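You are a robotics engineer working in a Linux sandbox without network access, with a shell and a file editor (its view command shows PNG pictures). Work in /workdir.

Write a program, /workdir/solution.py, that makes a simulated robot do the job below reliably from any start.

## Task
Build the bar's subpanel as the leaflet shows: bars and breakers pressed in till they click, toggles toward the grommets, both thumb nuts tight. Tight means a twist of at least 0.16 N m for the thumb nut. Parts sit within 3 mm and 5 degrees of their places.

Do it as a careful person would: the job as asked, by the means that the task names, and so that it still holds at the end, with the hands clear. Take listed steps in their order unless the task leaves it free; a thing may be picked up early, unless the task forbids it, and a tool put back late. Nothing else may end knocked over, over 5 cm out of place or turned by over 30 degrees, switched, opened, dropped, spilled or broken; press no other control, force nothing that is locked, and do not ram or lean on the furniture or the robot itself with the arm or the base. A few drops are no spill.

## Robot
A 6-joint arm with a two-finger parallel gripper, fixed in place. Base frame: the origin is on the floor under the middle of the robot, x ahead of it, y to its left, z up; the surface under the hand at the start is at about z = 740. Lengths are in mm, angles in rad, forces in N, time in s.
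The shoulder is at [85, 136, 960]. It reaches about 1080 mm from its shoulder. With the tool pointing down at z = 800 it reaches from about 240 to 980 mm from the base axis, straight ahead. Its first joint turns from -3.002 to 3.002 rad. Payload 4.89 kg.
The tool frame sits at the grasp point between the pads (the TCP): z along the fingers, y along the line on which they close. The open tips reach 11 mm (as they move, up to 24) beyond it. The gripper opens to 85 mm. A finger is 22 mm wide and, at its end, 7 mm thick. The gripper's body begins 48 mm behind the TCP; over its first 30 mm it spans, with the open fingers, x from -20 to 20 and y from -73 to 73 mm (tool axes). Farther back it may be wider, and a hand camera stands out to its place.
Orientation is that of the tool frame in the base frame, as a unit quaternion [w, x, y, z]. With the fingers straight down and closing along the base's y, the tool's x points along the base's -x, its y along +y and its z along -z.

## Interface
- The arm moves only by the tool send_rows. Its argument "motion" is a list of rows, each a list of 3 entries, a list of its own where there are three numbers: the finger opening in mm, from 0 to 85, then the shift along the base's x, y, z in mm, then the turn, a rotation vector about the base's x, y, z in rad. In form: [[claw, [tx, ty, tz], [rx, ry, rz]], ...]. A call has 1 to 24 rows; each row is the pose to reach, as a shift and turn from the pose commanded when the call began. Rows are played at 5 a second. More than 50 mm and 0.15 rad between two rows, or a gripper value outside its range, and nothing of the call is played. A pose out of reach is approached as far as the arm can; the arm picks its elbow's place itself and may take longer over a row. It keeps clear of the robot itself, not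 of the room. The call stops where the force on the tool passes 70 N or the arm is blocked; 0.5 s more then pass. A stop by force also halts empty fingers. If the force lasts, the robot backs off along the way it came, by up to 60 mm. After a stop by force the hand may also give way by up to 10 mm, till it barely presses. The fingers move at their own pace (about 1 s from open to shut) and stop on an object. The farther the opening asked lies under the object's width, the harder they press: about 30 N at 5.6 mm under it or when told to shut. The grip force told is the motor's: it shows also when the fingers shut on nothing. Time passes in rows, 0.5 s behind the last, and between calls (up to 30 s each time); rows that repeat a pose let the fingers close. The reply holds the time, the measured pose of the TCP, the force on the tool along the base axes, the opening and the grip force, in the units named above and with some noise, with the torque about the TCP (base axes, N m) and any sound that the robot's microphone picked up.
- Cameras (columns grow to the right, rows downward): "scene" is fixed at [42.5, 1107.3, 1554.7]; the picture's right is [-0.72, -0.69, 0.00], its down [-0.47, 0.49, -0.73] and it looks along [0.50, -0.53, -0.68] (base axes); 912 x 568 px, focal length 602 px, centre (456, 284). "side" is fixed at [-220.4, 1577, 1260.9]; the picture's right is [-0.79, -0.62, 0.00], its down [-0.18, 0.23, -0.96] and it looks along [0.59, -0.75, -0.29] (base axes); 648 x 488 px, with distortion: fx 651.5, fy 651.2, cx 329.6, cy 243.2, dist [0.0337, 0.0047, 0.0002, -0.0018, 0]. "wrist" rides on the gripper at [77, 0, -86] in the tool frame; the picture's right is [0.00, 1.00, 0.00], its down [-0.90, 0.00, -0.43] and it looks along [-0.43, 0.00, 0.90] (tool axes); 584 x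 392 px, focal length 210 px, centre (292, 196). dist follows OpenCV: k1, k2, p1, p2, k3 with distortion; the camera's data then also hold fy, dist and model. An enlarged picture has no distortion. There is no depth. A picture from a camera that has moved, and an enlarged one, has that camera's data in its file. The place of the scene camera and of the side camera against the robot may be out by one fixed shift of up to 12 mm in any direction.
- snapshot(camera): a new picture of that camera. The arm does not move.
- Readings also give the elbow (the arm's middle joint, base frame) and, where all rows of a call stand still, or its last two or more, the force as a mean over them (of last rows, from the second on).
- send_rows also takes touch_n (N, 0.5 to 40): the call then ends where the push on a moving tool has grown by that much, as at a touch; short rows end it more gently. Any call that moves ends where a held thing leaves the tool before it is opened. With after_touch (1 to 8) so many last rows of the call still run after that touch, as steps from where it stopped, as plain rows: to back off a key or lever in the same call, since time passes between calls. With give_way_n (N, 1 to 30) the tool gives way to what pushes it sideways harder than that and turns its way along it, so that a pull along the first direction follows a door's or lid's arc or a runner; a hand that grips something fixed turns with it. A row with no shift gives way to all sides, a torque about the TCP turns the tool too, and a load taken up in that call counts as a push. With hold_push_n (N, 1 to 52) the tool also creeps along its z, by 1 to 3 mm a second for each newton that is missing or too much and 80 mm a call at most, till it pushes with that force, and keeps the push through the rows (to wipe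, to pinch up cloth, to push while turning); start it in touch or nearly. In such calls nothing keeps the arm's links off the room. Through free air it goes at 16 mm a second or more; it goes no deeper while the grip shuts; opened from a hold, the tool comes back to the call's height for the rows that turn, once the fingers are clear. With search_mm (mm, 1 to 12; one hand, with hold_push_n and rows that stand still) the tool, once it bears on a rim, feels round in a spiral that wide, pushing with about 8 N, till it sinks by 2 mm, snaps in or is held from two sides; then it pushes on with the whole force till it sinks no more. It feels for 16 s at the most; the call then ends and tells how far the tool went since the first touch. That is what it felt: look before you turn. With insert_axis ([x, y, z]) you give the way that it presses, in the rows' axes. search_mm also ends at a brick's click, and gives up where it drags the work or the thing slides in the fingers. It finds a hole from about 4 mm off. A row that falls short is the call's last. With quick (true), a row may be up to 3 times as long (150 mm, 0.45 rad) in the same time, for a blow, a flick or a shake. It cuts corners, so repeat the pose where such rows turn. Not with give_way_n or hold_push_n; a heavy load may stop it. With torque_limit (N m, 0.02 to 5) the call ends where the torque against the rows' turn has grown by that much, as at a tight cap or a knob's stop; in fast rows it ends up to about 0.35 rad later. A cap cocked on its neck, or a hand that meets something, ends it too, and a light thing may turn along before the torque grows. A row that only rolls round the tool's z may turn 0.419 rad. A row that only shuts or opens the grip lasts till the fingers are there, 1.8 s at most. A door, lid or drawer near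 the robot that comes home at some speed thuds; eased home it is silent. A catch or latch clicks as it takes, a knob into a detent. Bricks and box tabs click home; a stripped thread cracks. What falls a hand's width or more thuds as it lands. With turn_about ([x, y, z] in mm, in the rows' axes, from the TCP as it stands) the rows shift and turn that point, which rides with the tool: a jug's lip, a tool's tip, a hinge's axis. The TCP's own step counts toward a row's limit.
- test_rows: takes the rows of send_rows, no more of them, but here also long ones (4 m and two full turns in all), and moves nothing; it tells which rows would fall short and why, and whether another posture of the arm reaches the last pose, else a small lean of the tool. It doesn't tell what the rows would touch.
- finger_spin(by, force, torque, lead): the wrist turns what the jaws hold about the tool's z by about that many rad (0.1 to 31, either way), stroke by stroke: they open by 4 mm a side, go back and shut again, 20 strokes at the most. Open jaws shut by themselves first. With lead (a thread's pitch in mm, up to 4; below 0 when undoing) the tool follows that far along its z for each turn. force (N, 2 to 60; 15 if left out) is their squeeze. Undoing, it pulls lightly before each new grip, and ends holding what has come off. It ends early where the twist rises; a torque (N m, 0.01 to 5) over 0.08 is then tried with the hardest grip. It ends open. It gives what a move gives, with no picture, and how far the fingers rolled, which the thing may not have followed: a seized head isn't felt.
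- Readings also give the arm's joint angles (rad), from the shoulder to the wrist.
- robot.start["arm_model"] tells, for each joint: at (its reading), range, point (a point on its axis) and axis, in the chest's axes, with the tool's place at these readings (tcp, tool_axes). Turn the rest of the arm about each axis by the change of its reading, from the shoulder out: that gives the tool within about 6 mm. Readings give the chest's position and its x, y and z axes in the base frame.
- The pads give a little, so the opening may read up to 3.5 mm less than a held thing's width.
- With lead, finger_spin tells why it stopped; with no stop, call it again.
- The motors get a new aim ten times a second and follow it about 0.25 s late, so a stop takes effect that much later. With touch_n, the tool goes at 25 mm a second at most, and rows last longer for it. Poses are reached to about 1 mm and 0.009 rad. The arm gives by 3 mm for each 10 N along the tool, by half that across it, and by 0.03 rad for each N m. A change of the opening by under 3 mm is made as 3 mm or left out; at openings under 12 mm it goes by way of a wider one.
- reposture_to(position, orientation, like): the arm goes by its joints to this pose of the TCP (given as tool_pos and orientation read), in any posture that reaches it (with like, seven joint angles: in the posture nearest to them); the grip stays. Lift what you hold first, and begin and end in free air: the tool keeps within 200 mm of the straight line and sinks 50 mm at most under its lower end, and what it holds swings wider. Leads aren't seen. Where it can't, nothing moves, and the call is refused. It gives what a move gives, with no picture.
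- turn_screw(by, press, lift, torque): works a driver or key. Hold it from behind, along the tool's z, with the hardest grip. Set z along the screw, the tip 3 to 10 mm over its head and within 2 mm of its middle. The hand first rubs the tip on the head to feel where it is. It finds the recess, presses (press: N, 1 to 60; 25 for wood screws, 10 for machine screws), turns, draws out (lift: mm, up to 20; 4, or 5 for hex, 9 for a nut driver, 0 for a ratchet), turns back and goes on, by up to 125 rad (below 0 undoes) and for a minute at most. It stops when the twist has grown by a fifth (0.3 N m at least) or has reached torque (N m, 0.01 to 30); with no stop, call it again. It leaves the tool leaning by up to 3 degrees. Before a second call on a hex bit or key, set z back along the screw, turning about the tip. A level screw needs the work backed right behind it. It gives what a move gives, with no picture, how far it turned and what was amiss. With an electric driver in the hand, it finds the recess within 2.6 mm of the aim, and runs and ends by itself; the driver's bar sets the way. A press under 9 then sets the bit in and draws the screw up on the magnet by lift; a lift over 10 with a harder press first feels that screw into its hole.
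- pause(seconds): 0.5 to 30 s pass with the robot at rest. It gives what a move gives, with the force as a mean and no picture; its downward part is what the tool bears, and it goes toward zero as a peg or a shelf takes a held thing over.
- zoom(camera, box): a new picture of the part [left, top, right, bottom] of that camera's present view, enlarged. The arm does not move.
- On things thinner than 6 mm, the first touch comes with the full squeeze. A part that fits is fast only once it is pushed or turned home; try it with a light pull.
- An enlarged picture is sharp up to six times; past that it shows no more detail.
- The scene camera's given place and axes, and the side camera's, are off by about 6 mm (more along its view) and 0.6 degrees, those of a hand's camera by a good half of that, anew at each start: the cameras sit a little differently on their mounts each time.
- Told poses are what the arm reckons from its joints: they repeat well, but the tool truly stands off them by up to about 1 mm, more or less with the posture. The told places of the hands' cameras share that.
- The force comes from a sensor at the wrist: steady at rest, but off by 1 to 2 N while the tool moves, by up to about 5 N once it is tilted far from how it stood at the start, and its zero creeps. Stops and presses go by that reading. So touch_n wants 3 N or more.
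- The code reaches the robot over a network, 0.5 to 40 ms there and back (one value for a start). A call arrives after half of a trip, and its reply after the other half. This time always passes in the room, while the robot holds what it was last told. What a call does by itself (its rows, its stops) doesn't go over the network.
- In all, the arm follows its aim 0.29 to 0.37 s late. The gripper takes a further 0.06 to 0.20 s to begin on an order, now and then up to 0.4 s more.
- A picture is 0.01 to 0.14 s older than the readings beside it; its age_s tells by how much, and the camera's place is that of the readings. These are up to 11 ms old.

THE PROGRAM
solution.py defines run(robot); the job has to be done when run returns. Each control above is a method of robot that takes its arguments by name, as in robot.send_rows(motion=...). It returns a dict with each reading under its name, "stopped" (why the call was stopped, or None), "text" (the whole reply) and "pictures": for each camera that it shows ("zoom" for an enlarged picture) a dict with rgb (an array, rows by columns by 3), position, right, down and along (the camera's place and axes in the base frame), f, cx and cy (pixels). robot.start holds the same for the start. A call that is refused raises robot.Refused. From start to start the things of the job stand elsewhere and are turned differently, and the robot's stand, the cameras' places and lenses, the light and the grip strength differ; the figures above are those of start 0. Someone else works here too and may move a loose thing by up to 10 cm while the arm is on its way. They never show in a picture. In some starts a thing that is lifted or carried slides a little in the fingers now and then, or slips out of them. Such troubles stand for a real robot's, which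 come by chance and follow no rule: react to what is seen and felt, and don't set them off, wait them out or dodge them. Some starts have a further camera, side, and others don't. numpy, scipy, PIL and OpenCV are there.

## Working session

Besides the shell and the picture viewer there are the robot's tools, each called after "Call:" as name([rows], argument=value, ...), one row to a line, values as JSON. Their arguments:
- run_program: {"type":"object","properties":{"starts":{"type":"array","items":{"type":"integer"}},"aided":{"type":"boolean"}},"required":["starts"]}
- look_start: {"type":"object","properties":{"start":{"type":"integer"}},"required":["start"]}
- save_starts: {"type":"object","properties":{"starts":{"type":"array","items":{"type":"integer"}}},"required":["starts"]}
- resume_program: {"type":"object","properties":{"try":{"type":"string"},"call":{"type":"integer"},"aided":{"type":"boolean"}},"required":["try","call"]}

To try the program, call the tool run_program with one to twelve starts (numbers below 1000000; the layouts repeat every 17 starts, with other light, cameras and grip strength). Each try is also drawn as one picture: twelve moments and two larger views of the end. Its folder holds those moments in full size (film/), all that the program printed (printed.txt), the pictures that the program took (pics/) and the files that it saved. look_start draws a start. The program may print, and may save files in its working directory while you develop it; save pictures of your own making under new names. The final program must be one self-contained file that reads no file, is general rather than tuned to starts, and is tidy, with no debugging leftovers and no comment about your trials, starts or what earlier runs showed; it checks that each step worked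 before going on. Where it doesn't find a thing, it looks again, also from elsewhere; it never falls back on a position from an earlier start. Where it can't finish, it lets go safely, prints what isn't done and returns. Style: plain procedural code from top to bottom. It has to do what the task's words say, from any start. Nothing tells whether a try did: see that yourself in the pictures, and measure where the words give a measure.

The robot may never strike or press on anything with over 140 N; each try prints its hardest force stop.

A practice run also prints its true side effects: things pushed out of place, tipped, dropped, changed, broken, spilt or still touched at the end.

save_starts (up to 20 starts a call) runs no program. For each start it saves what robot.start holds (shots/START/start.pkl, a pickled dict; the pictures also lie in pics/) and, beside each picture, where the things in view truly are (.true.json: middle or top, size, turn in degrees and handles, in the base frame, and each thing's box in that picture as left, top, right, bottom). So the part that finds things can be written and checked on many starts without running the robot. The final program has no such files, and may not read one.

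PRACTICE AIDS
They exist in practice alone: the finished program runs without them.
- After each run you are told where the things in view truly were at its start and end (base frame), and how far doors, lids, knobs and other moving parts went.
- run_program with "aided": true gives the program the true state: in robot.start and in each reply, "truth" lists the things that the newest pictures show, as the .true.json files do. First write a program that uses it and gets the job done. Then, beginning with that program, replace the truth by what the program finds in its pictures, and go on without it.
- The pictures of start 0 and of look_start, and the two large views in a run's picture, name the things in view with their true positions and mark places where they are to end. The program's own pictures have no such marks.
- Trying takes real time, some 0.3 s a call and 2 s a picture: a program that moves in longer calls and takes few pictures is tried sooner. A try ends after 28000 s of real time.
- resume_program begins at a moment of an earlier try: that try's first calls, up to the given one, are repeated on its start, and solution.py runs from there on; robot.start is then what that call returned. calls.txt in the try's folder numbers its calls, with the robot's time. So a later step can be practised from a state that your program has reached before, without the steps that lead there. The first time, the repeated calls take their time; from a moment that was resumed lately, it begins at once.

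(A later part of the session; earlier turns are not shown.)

View /workdir/w/sc0.png

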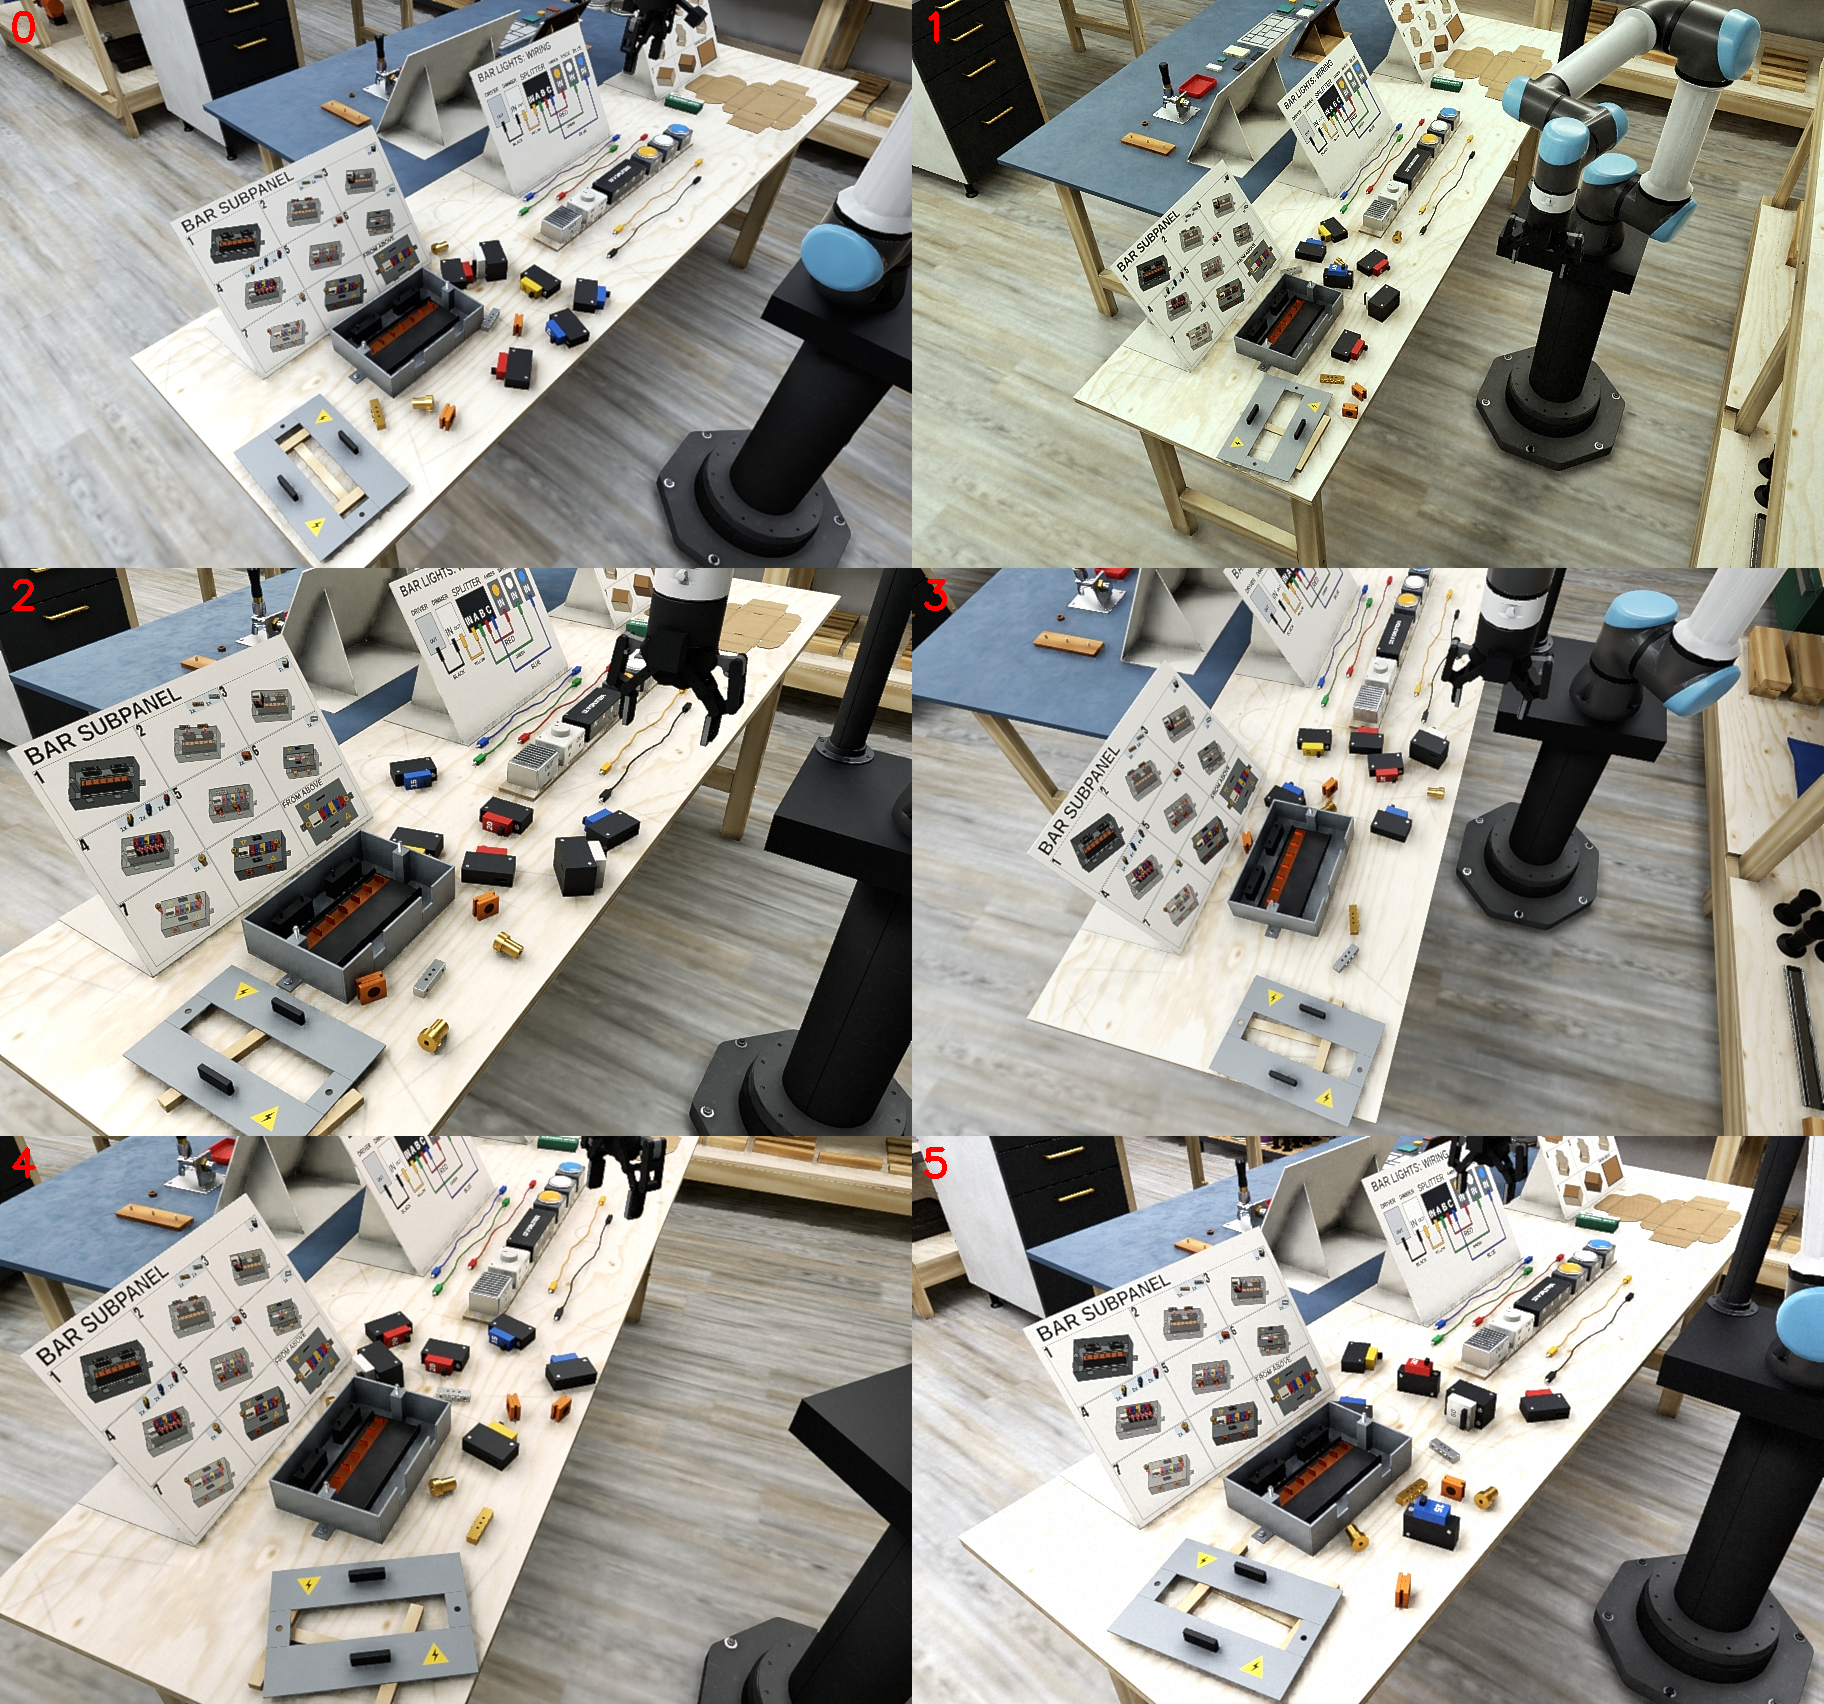

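View /workdir/w/sc1.png

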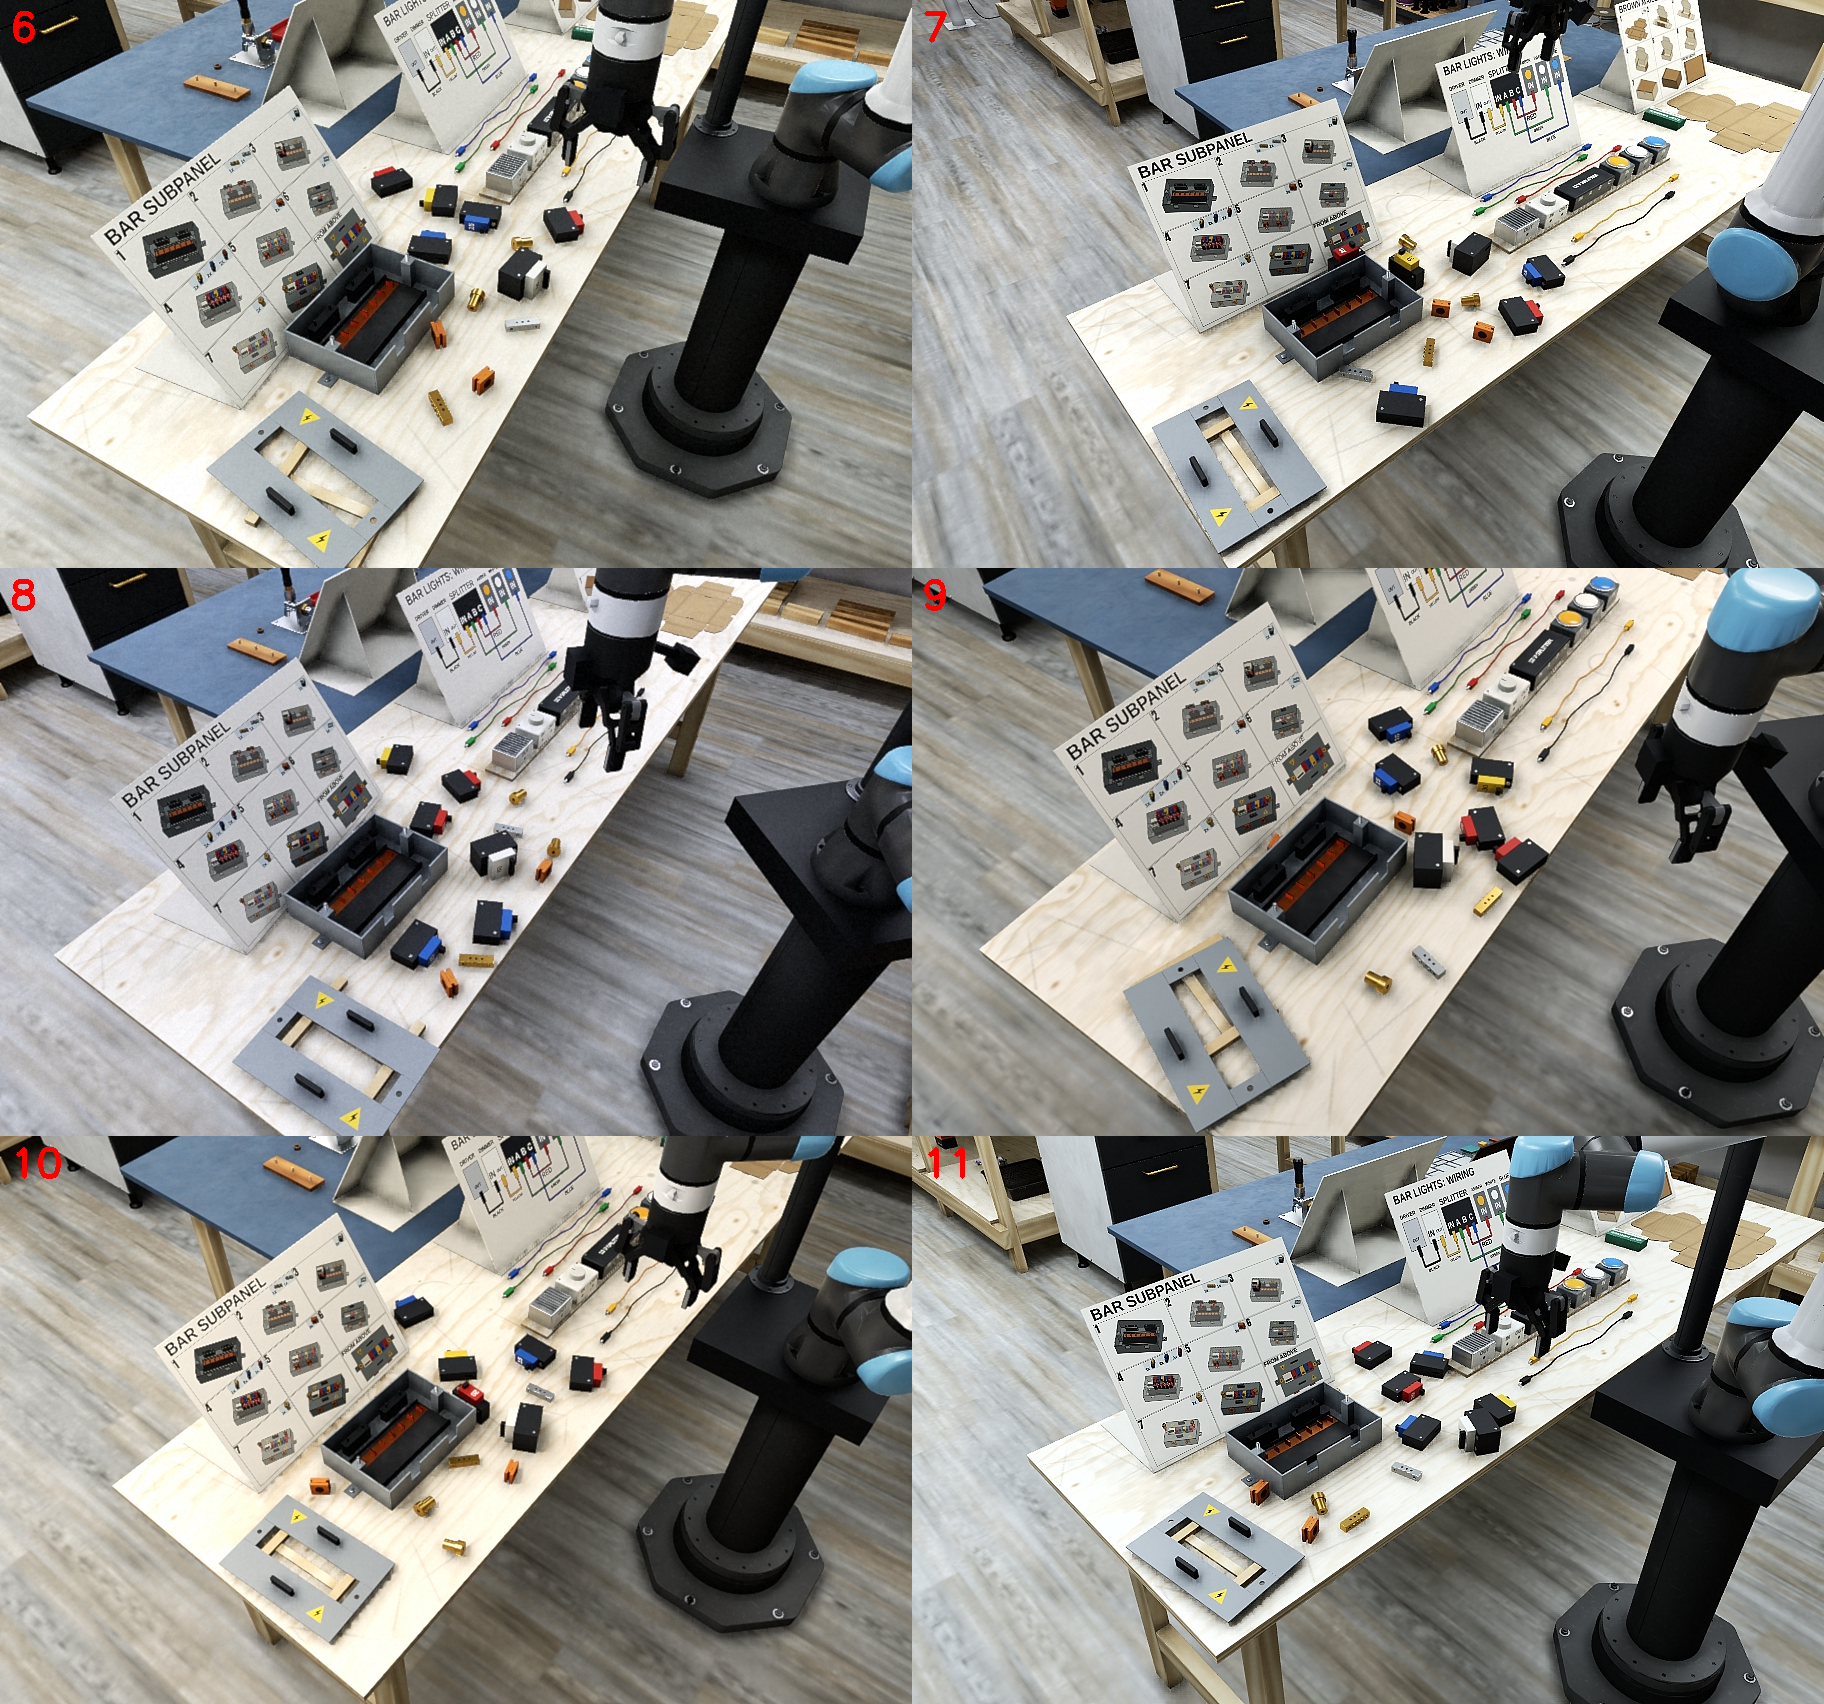

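View /workdir/w/sc2.png

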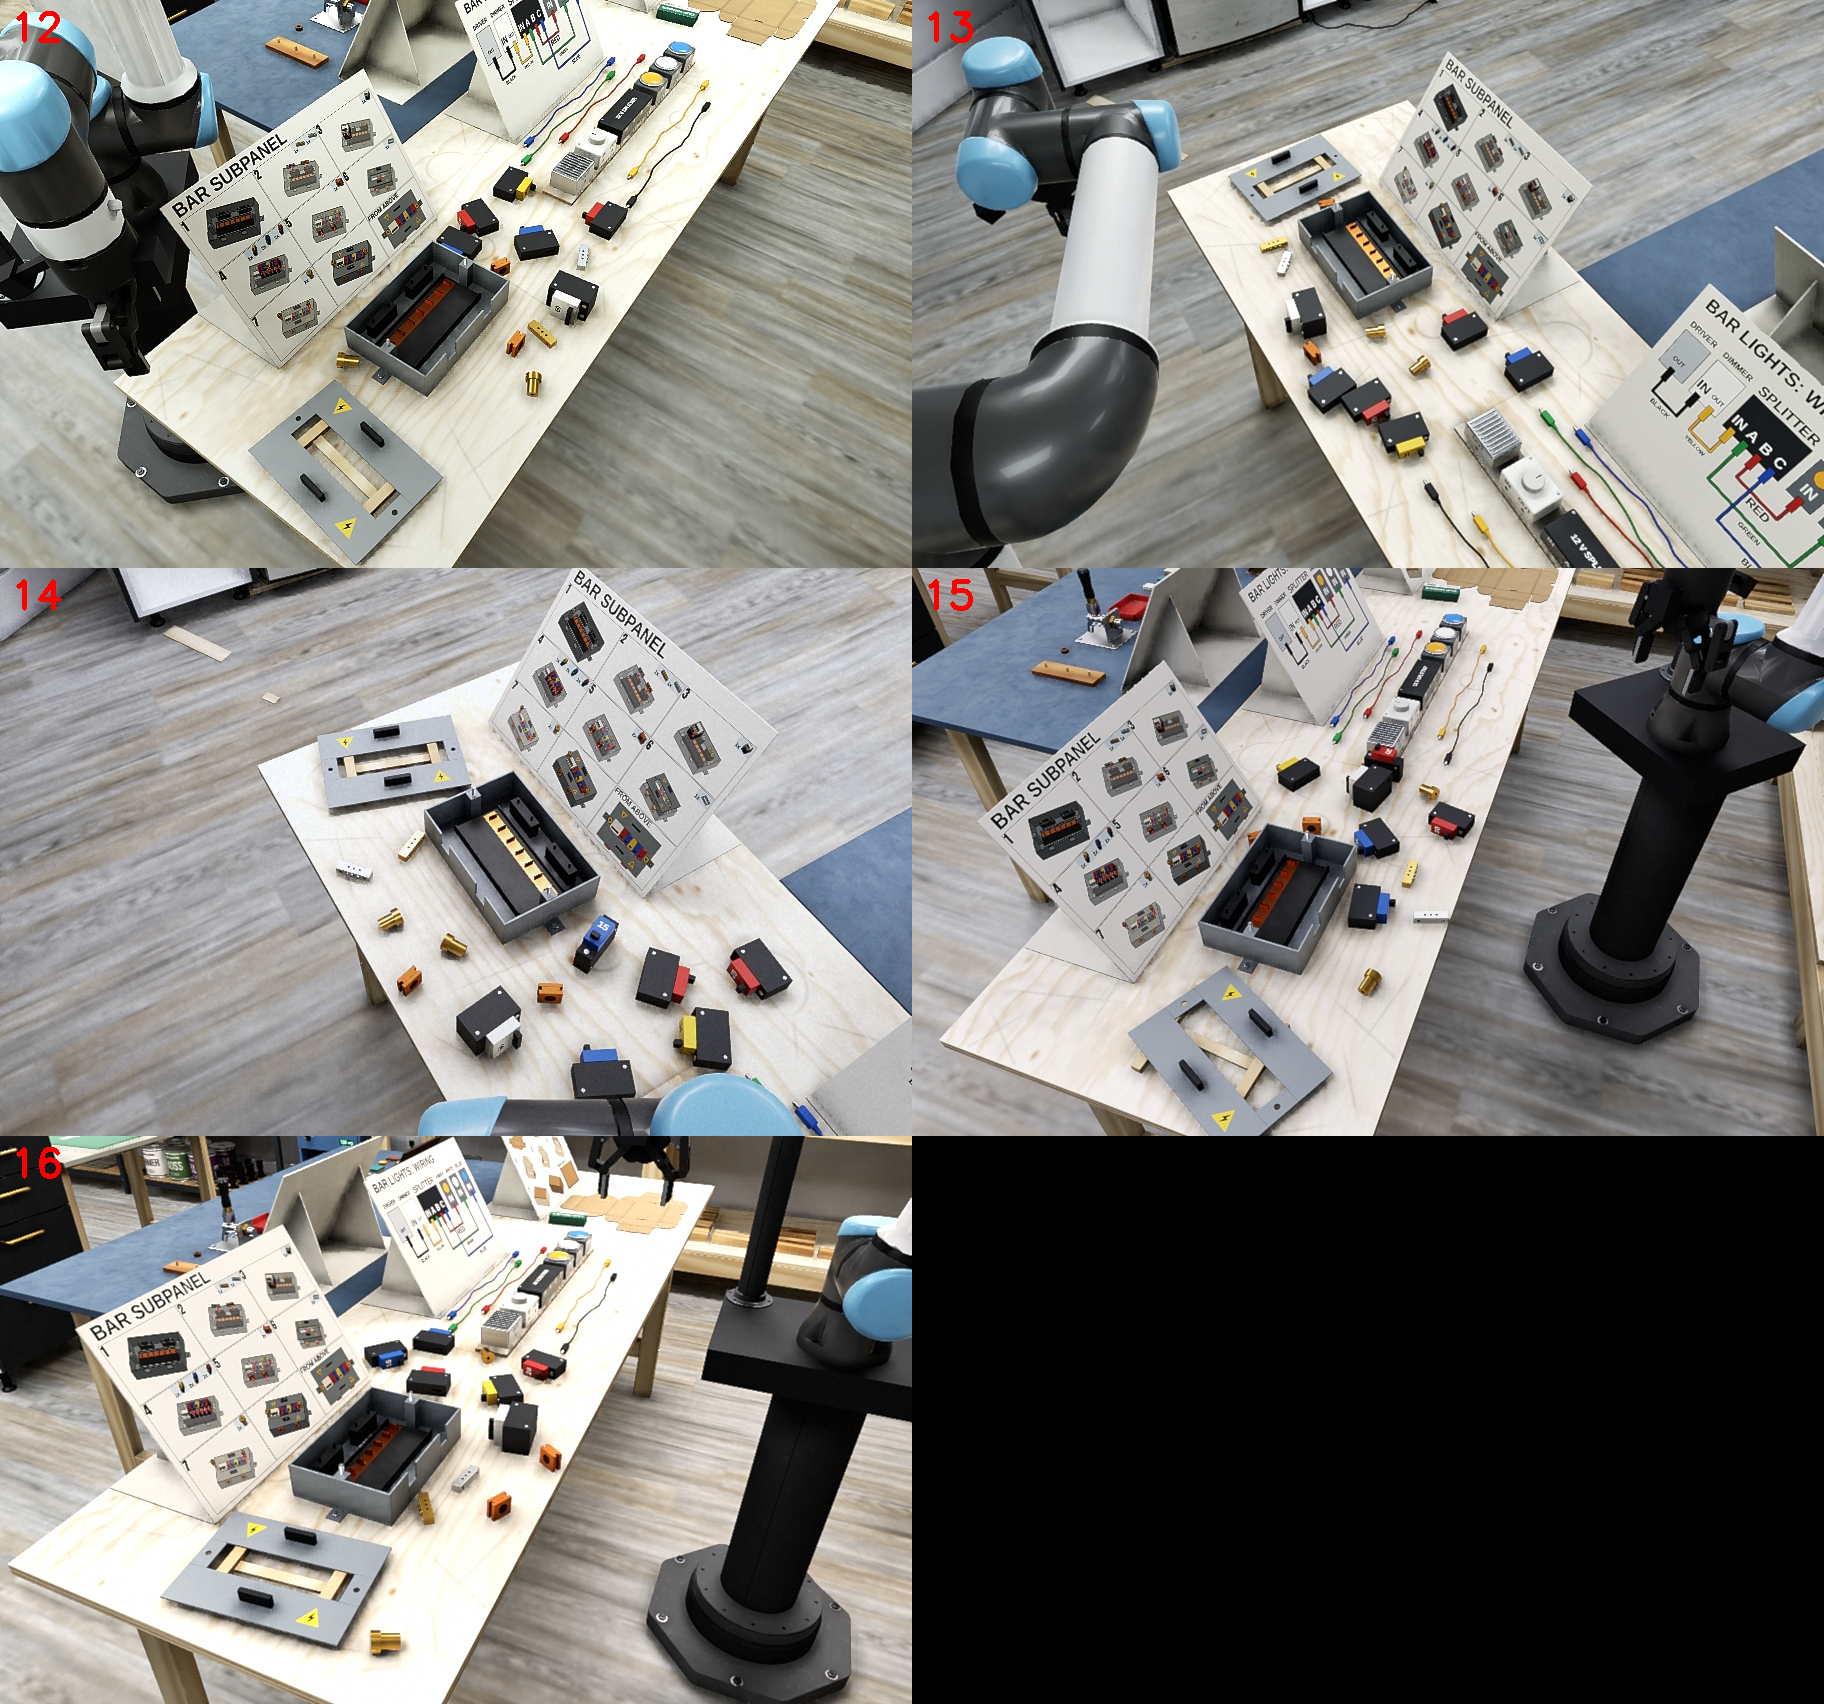

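```bash
cd /workdir; python3 -c "
import json,glob
for i in range(17):
    T={}
    for f in glob.glob(f'shots/{i}/pics/*.true.json'):
        for t in json.load(open(f))['things']:
            T[(t['name'],tuple(t['centre']))]=t
    s=''
    for k,t in sorted(T.items()):
        if 'plug' in t['name']: continue
        n=''.join(w[:2] for w in t['name'].split())
        s+=f\"{n}({t['centre'][0]:.0f},{t['centre'][1]:.0f},{t['centre'][2]:.0f} t{t['tilt']}) \"
    print(i,s)
"
```

```text
0 blbr(414,426,752 t90) blbr(425,314,752 t90) cagr(437,711,755 t0) cagr(481,475,755 t0) grba(529,781,746 t90) mabr(634,387,765 t90) neba(533,493,746 t90) rebr(428,559,752 t90) rebr(660,442,752 t90) suco(514,906,762 t0) thnu(487,716,751 t82) thnu(748,407,751 t82) yebr(526,361,752 t90) 
1 blbr(363,-649,752 t90) blbr(442,-533,774 t0) cagr(731,-337,755 t0) cagr(784,-332,755 t0) grba(720,-409,746 t90) mabr(472,-408,765 t90) neba(457,-659,746 t90) rebr(348,-475,752 t90) rebr(623,-409,752 t90) suco(881,-456,762 t0) thnu(223,-470,751 t82) thnu(384,-555,751 t82) yebr(283,-640,752 t90) 
2 blbr(256,-428,752 t90) blbr(289,-758,752 t90) cagr(516,-484,755 t0) cagr(714,-519,755 t0) grba(496,-714,746 t90) mabr(379,-409,765 t90) neba(658,-477,746 t90) rebr(324,-570,752 t90) rebr(431,-528,752 t90) suco(853,-568,762 t0) thnu(563,-422,751 t82) thnu(728,-421,751 t82) yebr(463,-639,752 t90) 
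3 blbr(468,-585,752 t90) blbr(469,-367,752 t90) cagr(423,-512,755 t0) cagr(593,-623,755 t0) grba(693,-383,746 t90) mabr(267,-335,765 t90) neba(766,-375,746 t90) rebr(273,-475,752 t90) rebr(345,-414,752 t90) suco(927,-404,762 t0) thnu(377,-302,751 t82) thnu(478,-501,752 t90) yebr(316,-582,752 t90) 
4 blbr(410,-454,752 t90) blbr(461,-574,752 t90) cagr(468,-372,755 t0) cagr(533,-402,755 t0) grba(670,-221,746 t90) mabr(706,-554,765 t90) neba(603,-472,746 t90) rebr(588,-555,752 t90) rebr(639,-658,752 t90) suco(845,-140,762 t0) thnu(689,-300,751 t82) thnu(774,-519,750 t83) yebr(588,-348,752 t90) 
5 blbr(567,-586,752 t90) blbr(719,-331,774 t0) cagr(629,-351,755 t0) cagr(824,-303,755 t0) grba(664,-397,746 t90) mabr(461,-430,765 t90) neba(557,-411,746 t90) rebr(359,-343,752 t90) rebr(437,-539,774 t0) suco(974,-453,762 t0) thnu(612,-305,751 t82) thnu(785,-406,751 t82) wich(30,-744,873 t0) yebr(421,-671,752 t90) 
6 blbr(369,-487,752 t90) blbr(475,-527,752 t90) cagr(658,-411,755 t0) cagr(705,-311,755 t0) grba(771,-346,746 t90) mabr(485,-341,765 t90) neba(570,-310,746 t90) rebr(306,-338,752 t90) rebr(340,-701,752 t90) suco(941,-433,762 t0) thnu(393,-389,751 t82) thnu(562,-396,751 t82) yebr(353,-582,752 t90) 
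7 blbr(314,617,752 t90) blbr(378,203,752 t90) cagr(336,408,755 t0) cagr(425,423,755 t0) grba(367,508,746 t90) mabr(504,275,765 t90) neba(409,633,746 t90) rebr(321,316,752 t90) rebr(625,482,774 t0) suco(392,864,762 t0) thnu(409,363,751 t82) thnu(611,333,751 t82) yebr(535,409,774 t0) 
8 blbr(653,-53,752 t90) blbr(778,-30,752 t90) cagr(545,-146,755 t0) cagr(748,42,755 t0) grba(699,6,746 t90) mabr(620,-181,765 t90) neba(577,-264,746 t90) rebr(629,-404,752 t90) rebr(711,-311,752 t90) suco(919,123,762 t0) thnu(508,-201,751 t82) thnu(534,-348,751 t82) yebr(757,-513,752 t90) 
9 blbr(736,-357,752 t90) blbr(763,-232,752 t90) cagr(763,-124,755 t0) cagr(973,-106,755 t0) grba(670,44,746 t90) mabr(733,-31,765 t90) neba(781,133,746 t90) rebr(605,-28,752 t90) rebr(649,-93,752 t90) suco(1083,185,762 t0) thnu(669,-272,751 t82) thnu(858,154,751 t82) yebr(596,-203,752 t90) 
10 blbr(355,-455,752 t90) blbr(400,-726,752 t90) cagr(608,-321,755 t0) cagr(834,-558,755 t0) grba(635,-403,746 t90) mabr(523,-362,765 t90) neba(420,-389,746 t90) rebr(328,-340,752 t90) rebr(535,-466,774 t0) suco(952,-470,762 t0) thnu(751,-394,751 t82) thnu(783,-308,751 t82) yebr(463,-555,752 t90) 
11 blbr(264,-541,752 t90) blbr(451,-406,752 t90) cagr(760,-343,755 t0) cagr(766,-467,755 t0) grba(688,-316,746 t90) mabr(392,-316,765 t90) neba(541,-341,746 t90) rebr(332,-655,752 t90) rebr(369,-510,752 t90) suco(896,-409,762 t0) thnu(491,-592,750 t83) thnu(708,-379,751 t82) yebr(286,-342,752 t90) 
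12 blbr(641,-175,752 t90) blbr(786,-178,752 t90) cagr(701,-398,755 t0) cagr(710,-237,755 t0) core(419,-556,746 t0) grba(750,-381,746 t90) mabr(805,-335,765 t90) neba(864,-229,746 t90) rebr(688,-107,752 t90) rebr(927,-142,752 t90) suco(419,-556,762 t0) sule(408,-160,873 t0) thnu(435,-383,751 t82) thnu(710,-474,751 t82) yebr(788,-29,752 t90) 
13 blbr(421,411,752 t90) blbr(728,275,752 t90) cagr(428,479,755 t0) cagr(619,775,755 t0) grba(484,746,746 t90) mabr(448,554,765 t90) neba(481,691,746 t90) rebr(464,341,752 t90) rebr(682,399,752 t90) suco(604,893,762 t0) thnu(547,466,751 t82) thnu(574,365,751 t82) yebr(482,259,752 t90) 
14 blbr(744,41,752 t90) blbr(840,188,774 t0) cagr(593,270,755 t0) cagr(747,161,755 t0) grba(703,473,746 t90) mabr(655,152,765 t90) neba(607,473,746 t90) rebr(895,98,752 t90) rebr(1003,51,752 t90) suco(755,638,762 t0) thnu(614,369,751 t82) thnu(672,287,751 t82) yebr(882,14,752 t90) 
15 blbr(726,-24,752 t90) blbr(791,115,752 t90) cagr(807,-99,755 t0) cagr(904,-104,755 t0) grba(701,71,746 t90) mabr(679,-147,765 t90) neba(716,166,746 t90) rebr(586,-6,752 t90) rebr(622,-192,774 t0) suco(1069,262,762 t0) thnu(572,-101,751 t82) thnu(857,239,751 t82) yebr(778,-260,752 t90) 
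16 blbr(245,-706,752 t90) blbr(342,-758,752 t90) cagr(524,-383,755 t0) cagr(657,-413,755 t0) grba(694,-508,746 t90) mabr(484,-460,765 t90) neba(611,-484,746 t90) rebr(265,-487,752 t90) rebr(386,-649,752 t90) suco(879,-614,762 t0) thnu(260,-595,750 t83) thnu(917,-447,751 t82) yebr(376,-525,752 t90) 
```

```bash
cd /workdir; cat > solution.py <<'EOF'
import numpy as np, cv2
from scipy.spatial.transform import Rotation as Rot
def quatR(q): return Rot.from_quat([q[1],q[2],q[3],q[0]]).as_matrix()
def run(robot):
    r=robot.start
    print(r.get('truth'))
    P=np.array(r['tool_pos']);R=quatR(r['orientation'])
    def go(p,Rn,g=85):
        nonlocal P,R
        p=np.array(p,float)
        while True:
            d=p-P; rv=Rot.from_matrix(Rn@R.T).as_rotvec()
            n=int(max(np.ceil(np.linalg.norm(d)/45),np.ceil(np.linalg.norm(rv)/.14),1))
            m=min(n,24)
            rows=[[g,list(d*k/n),list(rv*k/n)] for k in range(1,m+1)]
            r=robot.send_rows(motion=rows)
            P=P+d*m/n;R=Rot.from_rotvec(rv*m/n).as_matrix()@R
            if m==n: break
        print(r['text'], list(r['pictures'].keys()))
        return r
    D=np.diag([-1.,1,-1])
    def ry(a): return Rot.from_euler('y',a,degrees=True).as_matrix()
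    def rz(a): return Rot.from_euler('z',a,degrees=True).as_matrix()
    robot.zoom(camera='scene',box=[160,120,430,380])
    go([560,600,1050],D)
    robot.snapshot(camera='wrist')
    go([610,620,950],ry(-20)@D)
    r=robot.snapshot(camera='wrist')
    r=robot.zoom(camera='wrist',box=[150,60,434,260])
    print(r['text'],{k:(v if k!='rgb' else v.shape) for k,v in r['pictures']['zoom'].items()})
    go([600,620,930],ry(25)@D)
    r=robot.snapshot(camera='wrist')
    r=robot.zoom(camera='wrist',box=[150,100,434,290])
EOF
```

```text
(no output)
```

Call:
run_program(starts=[0], aided=true)

```text
start 0: the program ran to its end; ended at 8 s after 9 calls; force stops 0; side effects: none; picture: runs/002_start0/film.png
truly, at the start (base frame, mm): cable grommet middle [437.0, 711.0, 755.0], turned 111.0 degrees; cable grommet middle [481.0, 475.0, 755.0], turned -57.0 degrees; subpanel cover middle [514.0, 906.0, 762.0], turned -3.0 degrees; main breaker middle [634.0, 387.0, 765.0], turned 79.0 degrees; red breaker middle [428.0, 559.0, 752.0], turned 60.0 degrees; blue breaker middle [425.0, 314.0, 752.0], turned -123.0 degrees; yellow breaker middle [526.0, 361.0, 752.0], turned 114.0 degrees; blue breaker middle [414.0, 426.0, 752.0], turned 95.0 degrees; red breaker middle [660.0, 442.0, 752.0], turned -99.0 degrees; neutral bar middle [533.0, 493.0, 746.0], turned 106.0 degrees; ground bar middle [529.0, 781.0, 746.0], turned 153.0 degrees; thumb nut middle [487.0, 716.0, 751.0], turned 40.0 degrees; thumb nut middle [748.0, 407.0, 751.0], turned -96.0 degrees; yellow plug middle [505.0, 87.0, 746.0], turned -90.0 degrees; red plug middle [675.0, 67.0, 746.0], turned -90.0 degrees; black plug middle [470.0, 167.0, 746.0], turned -90.0 degrees
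truly, at the end (base frame, mm): cable grommet middle [437.0, 711.0, 755.0], turned 111.0 degrees; cable grommet middle [481.0, 475.0, 755.0], turned -57.0 degrees; subpanel cover middle [514.0, 906.0, 762.0], turned -3.0 degrees; main breaker middle [634.0, 387.0, 765.0], turned 79.0 degrees; red breaker middle [428.0, 559.0, 752.0], turned 60.0 degrees; blue breaker middle [425.0, 314.0, 752.0], turned -123.0 degrees; yellow breaker middle [526.0, 361.0, 752.0], turned 114.0 degrees; blue breaker middle [414.0, 426.0, 752.0], turned 95.0 degrees; red breaker middle [660.0, 442.0, 752.0], turned -99.0 degrees; neutral bar middle [533.0, 493.0, 746.0], turned 106.0 degrees; ground bar middle [529.0, 781.0, 746.0], turned 153.0 degrees; thumb nut middle [487.0, 716.0, 751.0], turned 40.0 degrees; thumb nut middle [748.0, 407.0, 751.0], turned -96.0 degrees; subpanel leaflet middle [827.0, 658.0, 873.0], turned -89.0 degrees; cover rest middle [514.0, 906.0, 746.0], turned -93.0 degrees
 746.0], 'size': [54.0, 13.0, 17.0], 'yaw': 106.0, 'tilt': 90, 'foot_top_z': [740.0, 753.0]}, {'name': 'ground bar', 'centre': [529.0, 781.0, 746.0], 'size': [54.0, 13.0, 17.0], 'yaw': 153.0, 'tilt': 90, 'foot_top_z': [740.0, 753.0]}, {'name': 'thumb nut', 'centre': [487.0, 716.0, 751.0], 'size': [24.0, 24.0, 33.0], 'yaw': 40.0, 'tilt': 82, 'foot_top_z': [737.0, 765.0]}, {'name': 'thumb nut', 'centre': [748.0, 407.0, 751.0], 'size': [24.0, 24.0, 33.0], 'yaw': -96.0, 'tilt': 82, 'foot_top_z': [737.0, 765.0]}, {'name': 'yellow plug', 'centre': [505.0, 87.0, 746.0], 'size': [12.0, 12.0, 46.0], 'yaw': -90.0, 'tilt': 90, 'foot_top_z': [740.0, 752.0]}, {'name': 'red plug', 'centre': [675.0, 67.0, 746.0], 'size': [12.0, 12.0, 46.0], 'yaw': -90.0, 'tilt': 90, 'foot_top_z': [740.0, 752.0]}, {'name':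 'black plug', 'centre': [470.0, 167.0, 746.0], 'size': [12.0, 12.0, 46.0], 'yaw': -90.0, 'tilt': 90, 'foot_top_z': [740.0, 752.0]}]
t: 4.2
tool_pos: [560.1, 599.3, 1049.6]
orientation: [0.0, 0.0, 1.0, 0.001]
ft_force: [0.3, -0.1, 0.3]
moment: [0.0, 0.05, 0.01]
finger_gap: 85.3
finger_force: 0.1
joint angles: [0.702, 0.71, 0.0, 0.836, 1.546, 1.569, 0.702]
elbow: [266.9, 184.0, 1282.1]
joints allow a turn about the tool's z of: [2.269, -3.665]
chest position: [0.0, 0.0, 960.0]
chest axes: [[1.0, 0.0, 0.0], [0.0, 1.0, 0.0], [0.0, 0.0, 1.0]] []
t: 6.3
tool_pos: [610.7, 620.0, 950.4]
orientation: [0.174, 0.0, 0.985, 0.002]
ft_force: [-0.2, -0.1, 1.5]
moment: [0.02, 0.04, -0.01]
finger_gap: 85.3
finger_force: 0.0
joint angles: [0.75, 0.761, 0.0, 1.11, 2.135, 1.805, 0.719]
elbow: [270.1, 205.2, 1268.0]
joints allow a turn about the tool's z of: [2.269, -3.665]
chest position: [0.0, 0.0, 960.0]
chest axes: [[1.0, 0.0, 0.0], [0.0, 1.0, 0.0], [0.0, 0.0, 1.0]] []
1.96 times; it has an f, cx and cy of its own {'position': array([ 506.9,  619.4, 1005. ]), 'right': array([-4.0e-04,  1.0e+00,  2.2e-03]), 'down': array([ 0.7002, -0.0013,  0.714 ]), 'along': array([ 0.714 ,  0.0018, -0.7002]), 'f': 412.6, 'cx': 292.0, 'cy': 266.6, 'age_s': 0.021, 'rgb': (392, 584, 3)}
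t: 8.2
tool_pos: [600.0, 619.7, 930.2]
orientation: [-0.211, -0.001, 0.977, 0.005]
ft_force: [0.1, -0.1, 0.1]
moment: [0.0, 0.06, -0.01]
finger_gap: 85.3
finger_force: 0.0
joint angles: [0.616, 1.281, 0.0, 0.023, 0.953, 1.323, 0.571]
elbow: [387.9, 241.0, 1081.0]
joints allow a turn about the tool's z of: [0.0, 0.0]
chest position: [0.0, 0.0, 960.0]
chest axes: [[1.0, -0.0001, 0.0], [0.0001, 1.0, 0.0], [0.0, 0.0, 1.0]] []
```

```bash
cd /workdir; ls runs/002_start0 runs/002_start0/pics; cat runs/002_start0/calls.txt | cut -c1-200
```

```text
runs/002_start0:
calls.txt
film
film.png
pics
printed.txt
solution.py

runs/002_start0/pics:
000_scene.json
000_scene.png
000_side.json
000_side.png
000_wrist.json
000_wrist.png
001_zoom.json
001_zoom.png
003_wrist.json
003_wrist.png
006_wrist.json
006_wrist.png
007_zoom.json
007_zoom.png
009_wrist.json
009_wrist.png
010_zoom.json
010_zoom.png
1 0.1 s zoom
2 4.2 s send_rows
3 4.2 s snapshot
4 6.3 s send_rows
5 6.3 s snapshot
6 6.3 s zoom
7 8.2 s send_rows
8 8.2 s snapshot
9 8.2 s zoom
```

View /workdir/runs/002_start0/pics/001_zoom.png

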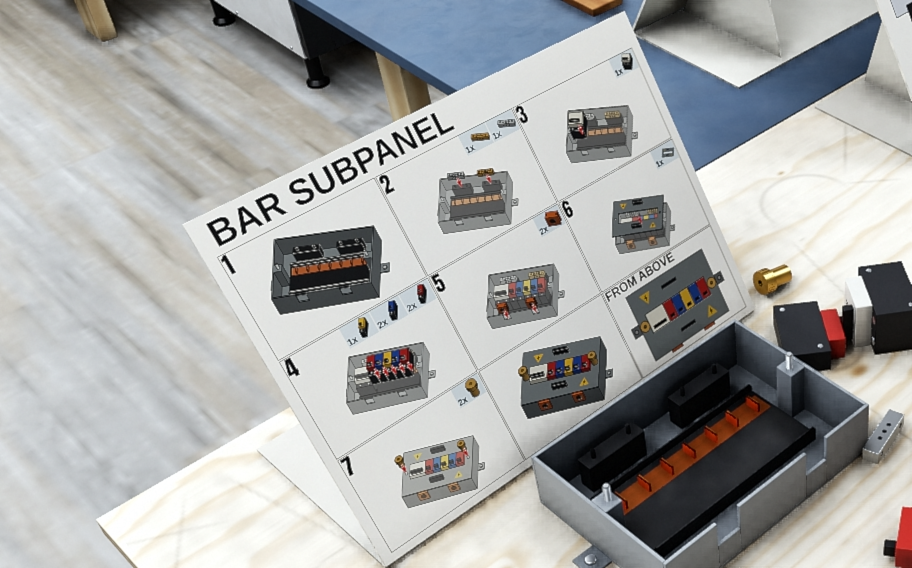

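View /workdir/runs/002_start0/pics/003_wrist.png

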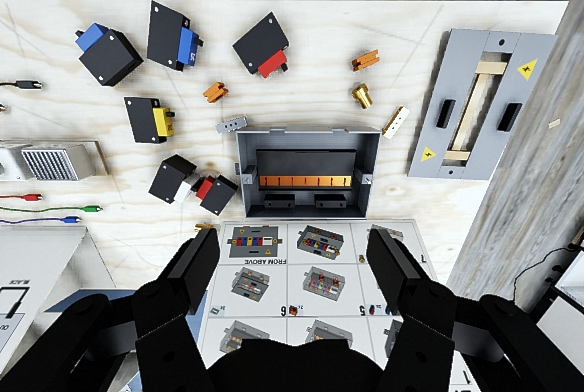

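View /workdir/runs/002_start0/pics/007_zoom.png

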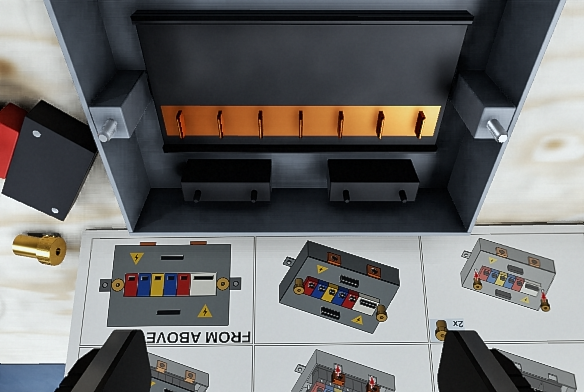

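View /workdir/runs/002_start0/pics/010_zoom.png

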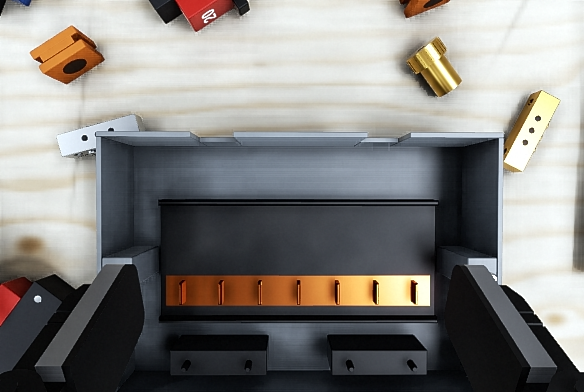

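```bash
cd /workdir; cat > w/head.py <<'EOF'
import numpy as np, cv2
from scipy.spatial.transform import Rotation as Rot
def quatR(q): return Rot.from_quat([q[1],q[2],q[3],q[0]]).as_matrix()
D=np.diag([-1.,1,-1])
def rx(a): return Rot.from_euler('x',a,degrees=True).as_matrix()
def ry(a): return Rot.from_euler('y',a,degrees=True).as_matrix()
def rz(a): return Rot.from_euler('z',a,degrees=True).as_matrix()
class S: pass
def init(robot):
    S.robot=robot;r=robot.start;S.r=r
    S.P=np.array(r['tool_pos']);S.R=quatR(r['orientation']);S.g=85
def go(p,Rn=None,g=None,**kw):
    p=np.array(p,float)
    if Rn is None: Rn=S.R
    if g is not None: S.g=g
    while True:
        d=p-S.P; rv=Rot.from_matrix(Rn@S.R.T).as_rotvec()
        n=int(max(np.ceil(np.linalg.norm(d)/45),np.ceil(np.linalg.norm(rv)/.14),1))
        m=min(n,24)
        rows=[[S.g,list(d*k/n),list(rv*k/n)] for k in range(1,m+1)]
        r=S.robot.send_rows(motion=rows,**kw)
        S.P=S.P+d*m/n;S.R=Rot.from_rotvec(rv*m/n).as_matrix()@S.R
        if r['stopped']:
            print('STOP',r['stopped']); S.P=np.array(r['tool_pos']);S.R=quatR(r['orientation']);break
        if m==n: break
    S.r=r
    return r
def wcam():
    R=quatR(S.r['orientation']);p=np.array(S.r['tool_pos'])
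    return dict(position=p+R@[77,0,-86],right=R@[0,1,0],down=R@[-.902,0,-.431],along=R@[-.431,0,.902],f=210.5,cx=292,cy=196)
def proj(c,X):
    d=np.array(X,float)-c['position'];z=d@c['along']
    return np.stack([c['cx']+c['f']*(d@c['right'])/z,c['cy']+c['f']*(d@c['down'])/z],-1)
def zoomat(X,half,cam='wrist'):
    c=wcam() if cam=='wrist' else S.robot.start['pictures'][cam]
    u,v=proj(c,X);z=(np.array(X)-c['position'])@c['along']
    h=half*c['f']/z;w=h*1.49
    W,H=(584,392) if cam=='wrist' else c['rgb'].shape[1::-1]
    return S.robot.zoom(camera=cam,box=[int(max(0,u-w)),int(max(0,v-h)),int(min(W,u+w)),int(min(H,v+h))])['pictures']['zoom']
EOF
cat w/head.py > solution.py; cat >> solution.py <<'EOF'
def run(robot):
    init(robot)
    print([t for t in robot.snapshot(camera='scene')['truth'] if 'leaf' in t['name']])
    go([500,600,1080],D)
    c=np.array([827.,658,873]);up=np.array([np.sin(.35),0,np.cos(.35)])
    for j,dy in enumerate((118,0,-118)):
        go([640,658+dy*.8,1020],ry(-45)@D)
        robot.snapshot(camera='wrist')
        for i,du in enumerate((68,-15,-98)):
            z=zoomat(c+up*du+[-5,dy,0],50)
            cv2.imwrite(f'cell{i}{j}.png',z['rgb'][::-1,::-1,::-1])
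EOF
```

```text
(no output)
```

Call:
run_program(starts=[0], aided=true)

```text
start 0: the program ran to its end; ended at 10 s after 17 calls; force stops 0; side effects: none; picture: runs/003_start0/film.png
truly, at the start (base frame, mm): cable grommet middle [437.0, 711.0, 755.0], turned 111.0 degrees; cable grommet middle [481.0, 475.0, 755.0], turned -57.0 degrees; subpanel cover middle [514.0, 906.0, 762.0], turned -3.0 degrees; main breaker middle [634.0, 387.0, 765.0], turned 79.0 degrees; red breaker middle [428.0, 559.0, 752.0], turned 60.0 degrees; blue breaker middle [425.0, 314.0, 752.0], turned -123.0 degrees; yellow breaker middle [526.0, 361.0, 752.0], turned 114.0 degrees; blue breaker middle [414.0, 426.0, 752.0], turned 95.0 degrees; red breaker middle [660.0, 442.0, 752.0], turned -99.0 degrees; neutral bar middle [533.0, 493.0, 746.0], turned 106.0 degrees; ground bar middle [529.0, 781.0, 746.0], turned 153.0 degrees; thumb nut middle [487.0, 716.0, 751.0], turned 40.0 degrees; thumb nut middle [748.0, 407.0, 751.0], turned -96.0 degrees; yellow plug middle [505.0, 87.0, 746.0], turned -90.0 degrees; red plug middle [675.0, 67.0, 746.0], turned -90.0 degrees; black plug middle [470.0, 167.0, 746.0], turned -90.0 degrees
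truly, at the end (base frame, mm): cable grommet middle [437.0, 711.0, 755.0], turned 111.0 degrees; cable grommet middle [481.0, 475.0, 755.0], turned -57.0 degrees; subpanel cover middle [514.0, 906.0, 762.0], turned -3.0 degrees; main breaker middle [634.0, 387.0, 765.0], turned 79.0 degrees; red breaker middle [428.0, 559.0, 752.0], turned 60.0 degrees; blue breaker middle [425.0, 314.0, 752.0], turned -123.0 degrees; yellow breaker middle [526.0, 361.0, 752.0], turned 114.0 degrees; blue breaker middle [414.0, 426.0, 752.0], turned 95.0 degrees; red breaker middle [660.0, 442.0, 752.0], turned -99.0 degrees; neutral bar middle [533.0, 493.0, 746.0], turned 106.0 degrees; ground bar middle [529.0, 781.0, 746.0], turned 153.0 degrees; thumb nut middle [487.0, 716.0, 751.0], turned 40.0 degrees; thumb nut middle [748.0, 407.0, 751.0], turned -96.0 degrees; subpanel leaflet middle [827.0, 658.0, 873.0], turned -89.0 degrees
[]
```

```bash
cd /workdir; python3 -c "
import cv2,numpy as np
d='runs/003_start0/'
rows=[np.hstack([cv2.resize(cv2.imread(d+f'cell{i}{j}.png'),(584,392)) for j in range(3)]) for i in range(3)]
cv2.imwrite('w/a.png',np.vstack(rows))"
```

```text
(no output)
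```

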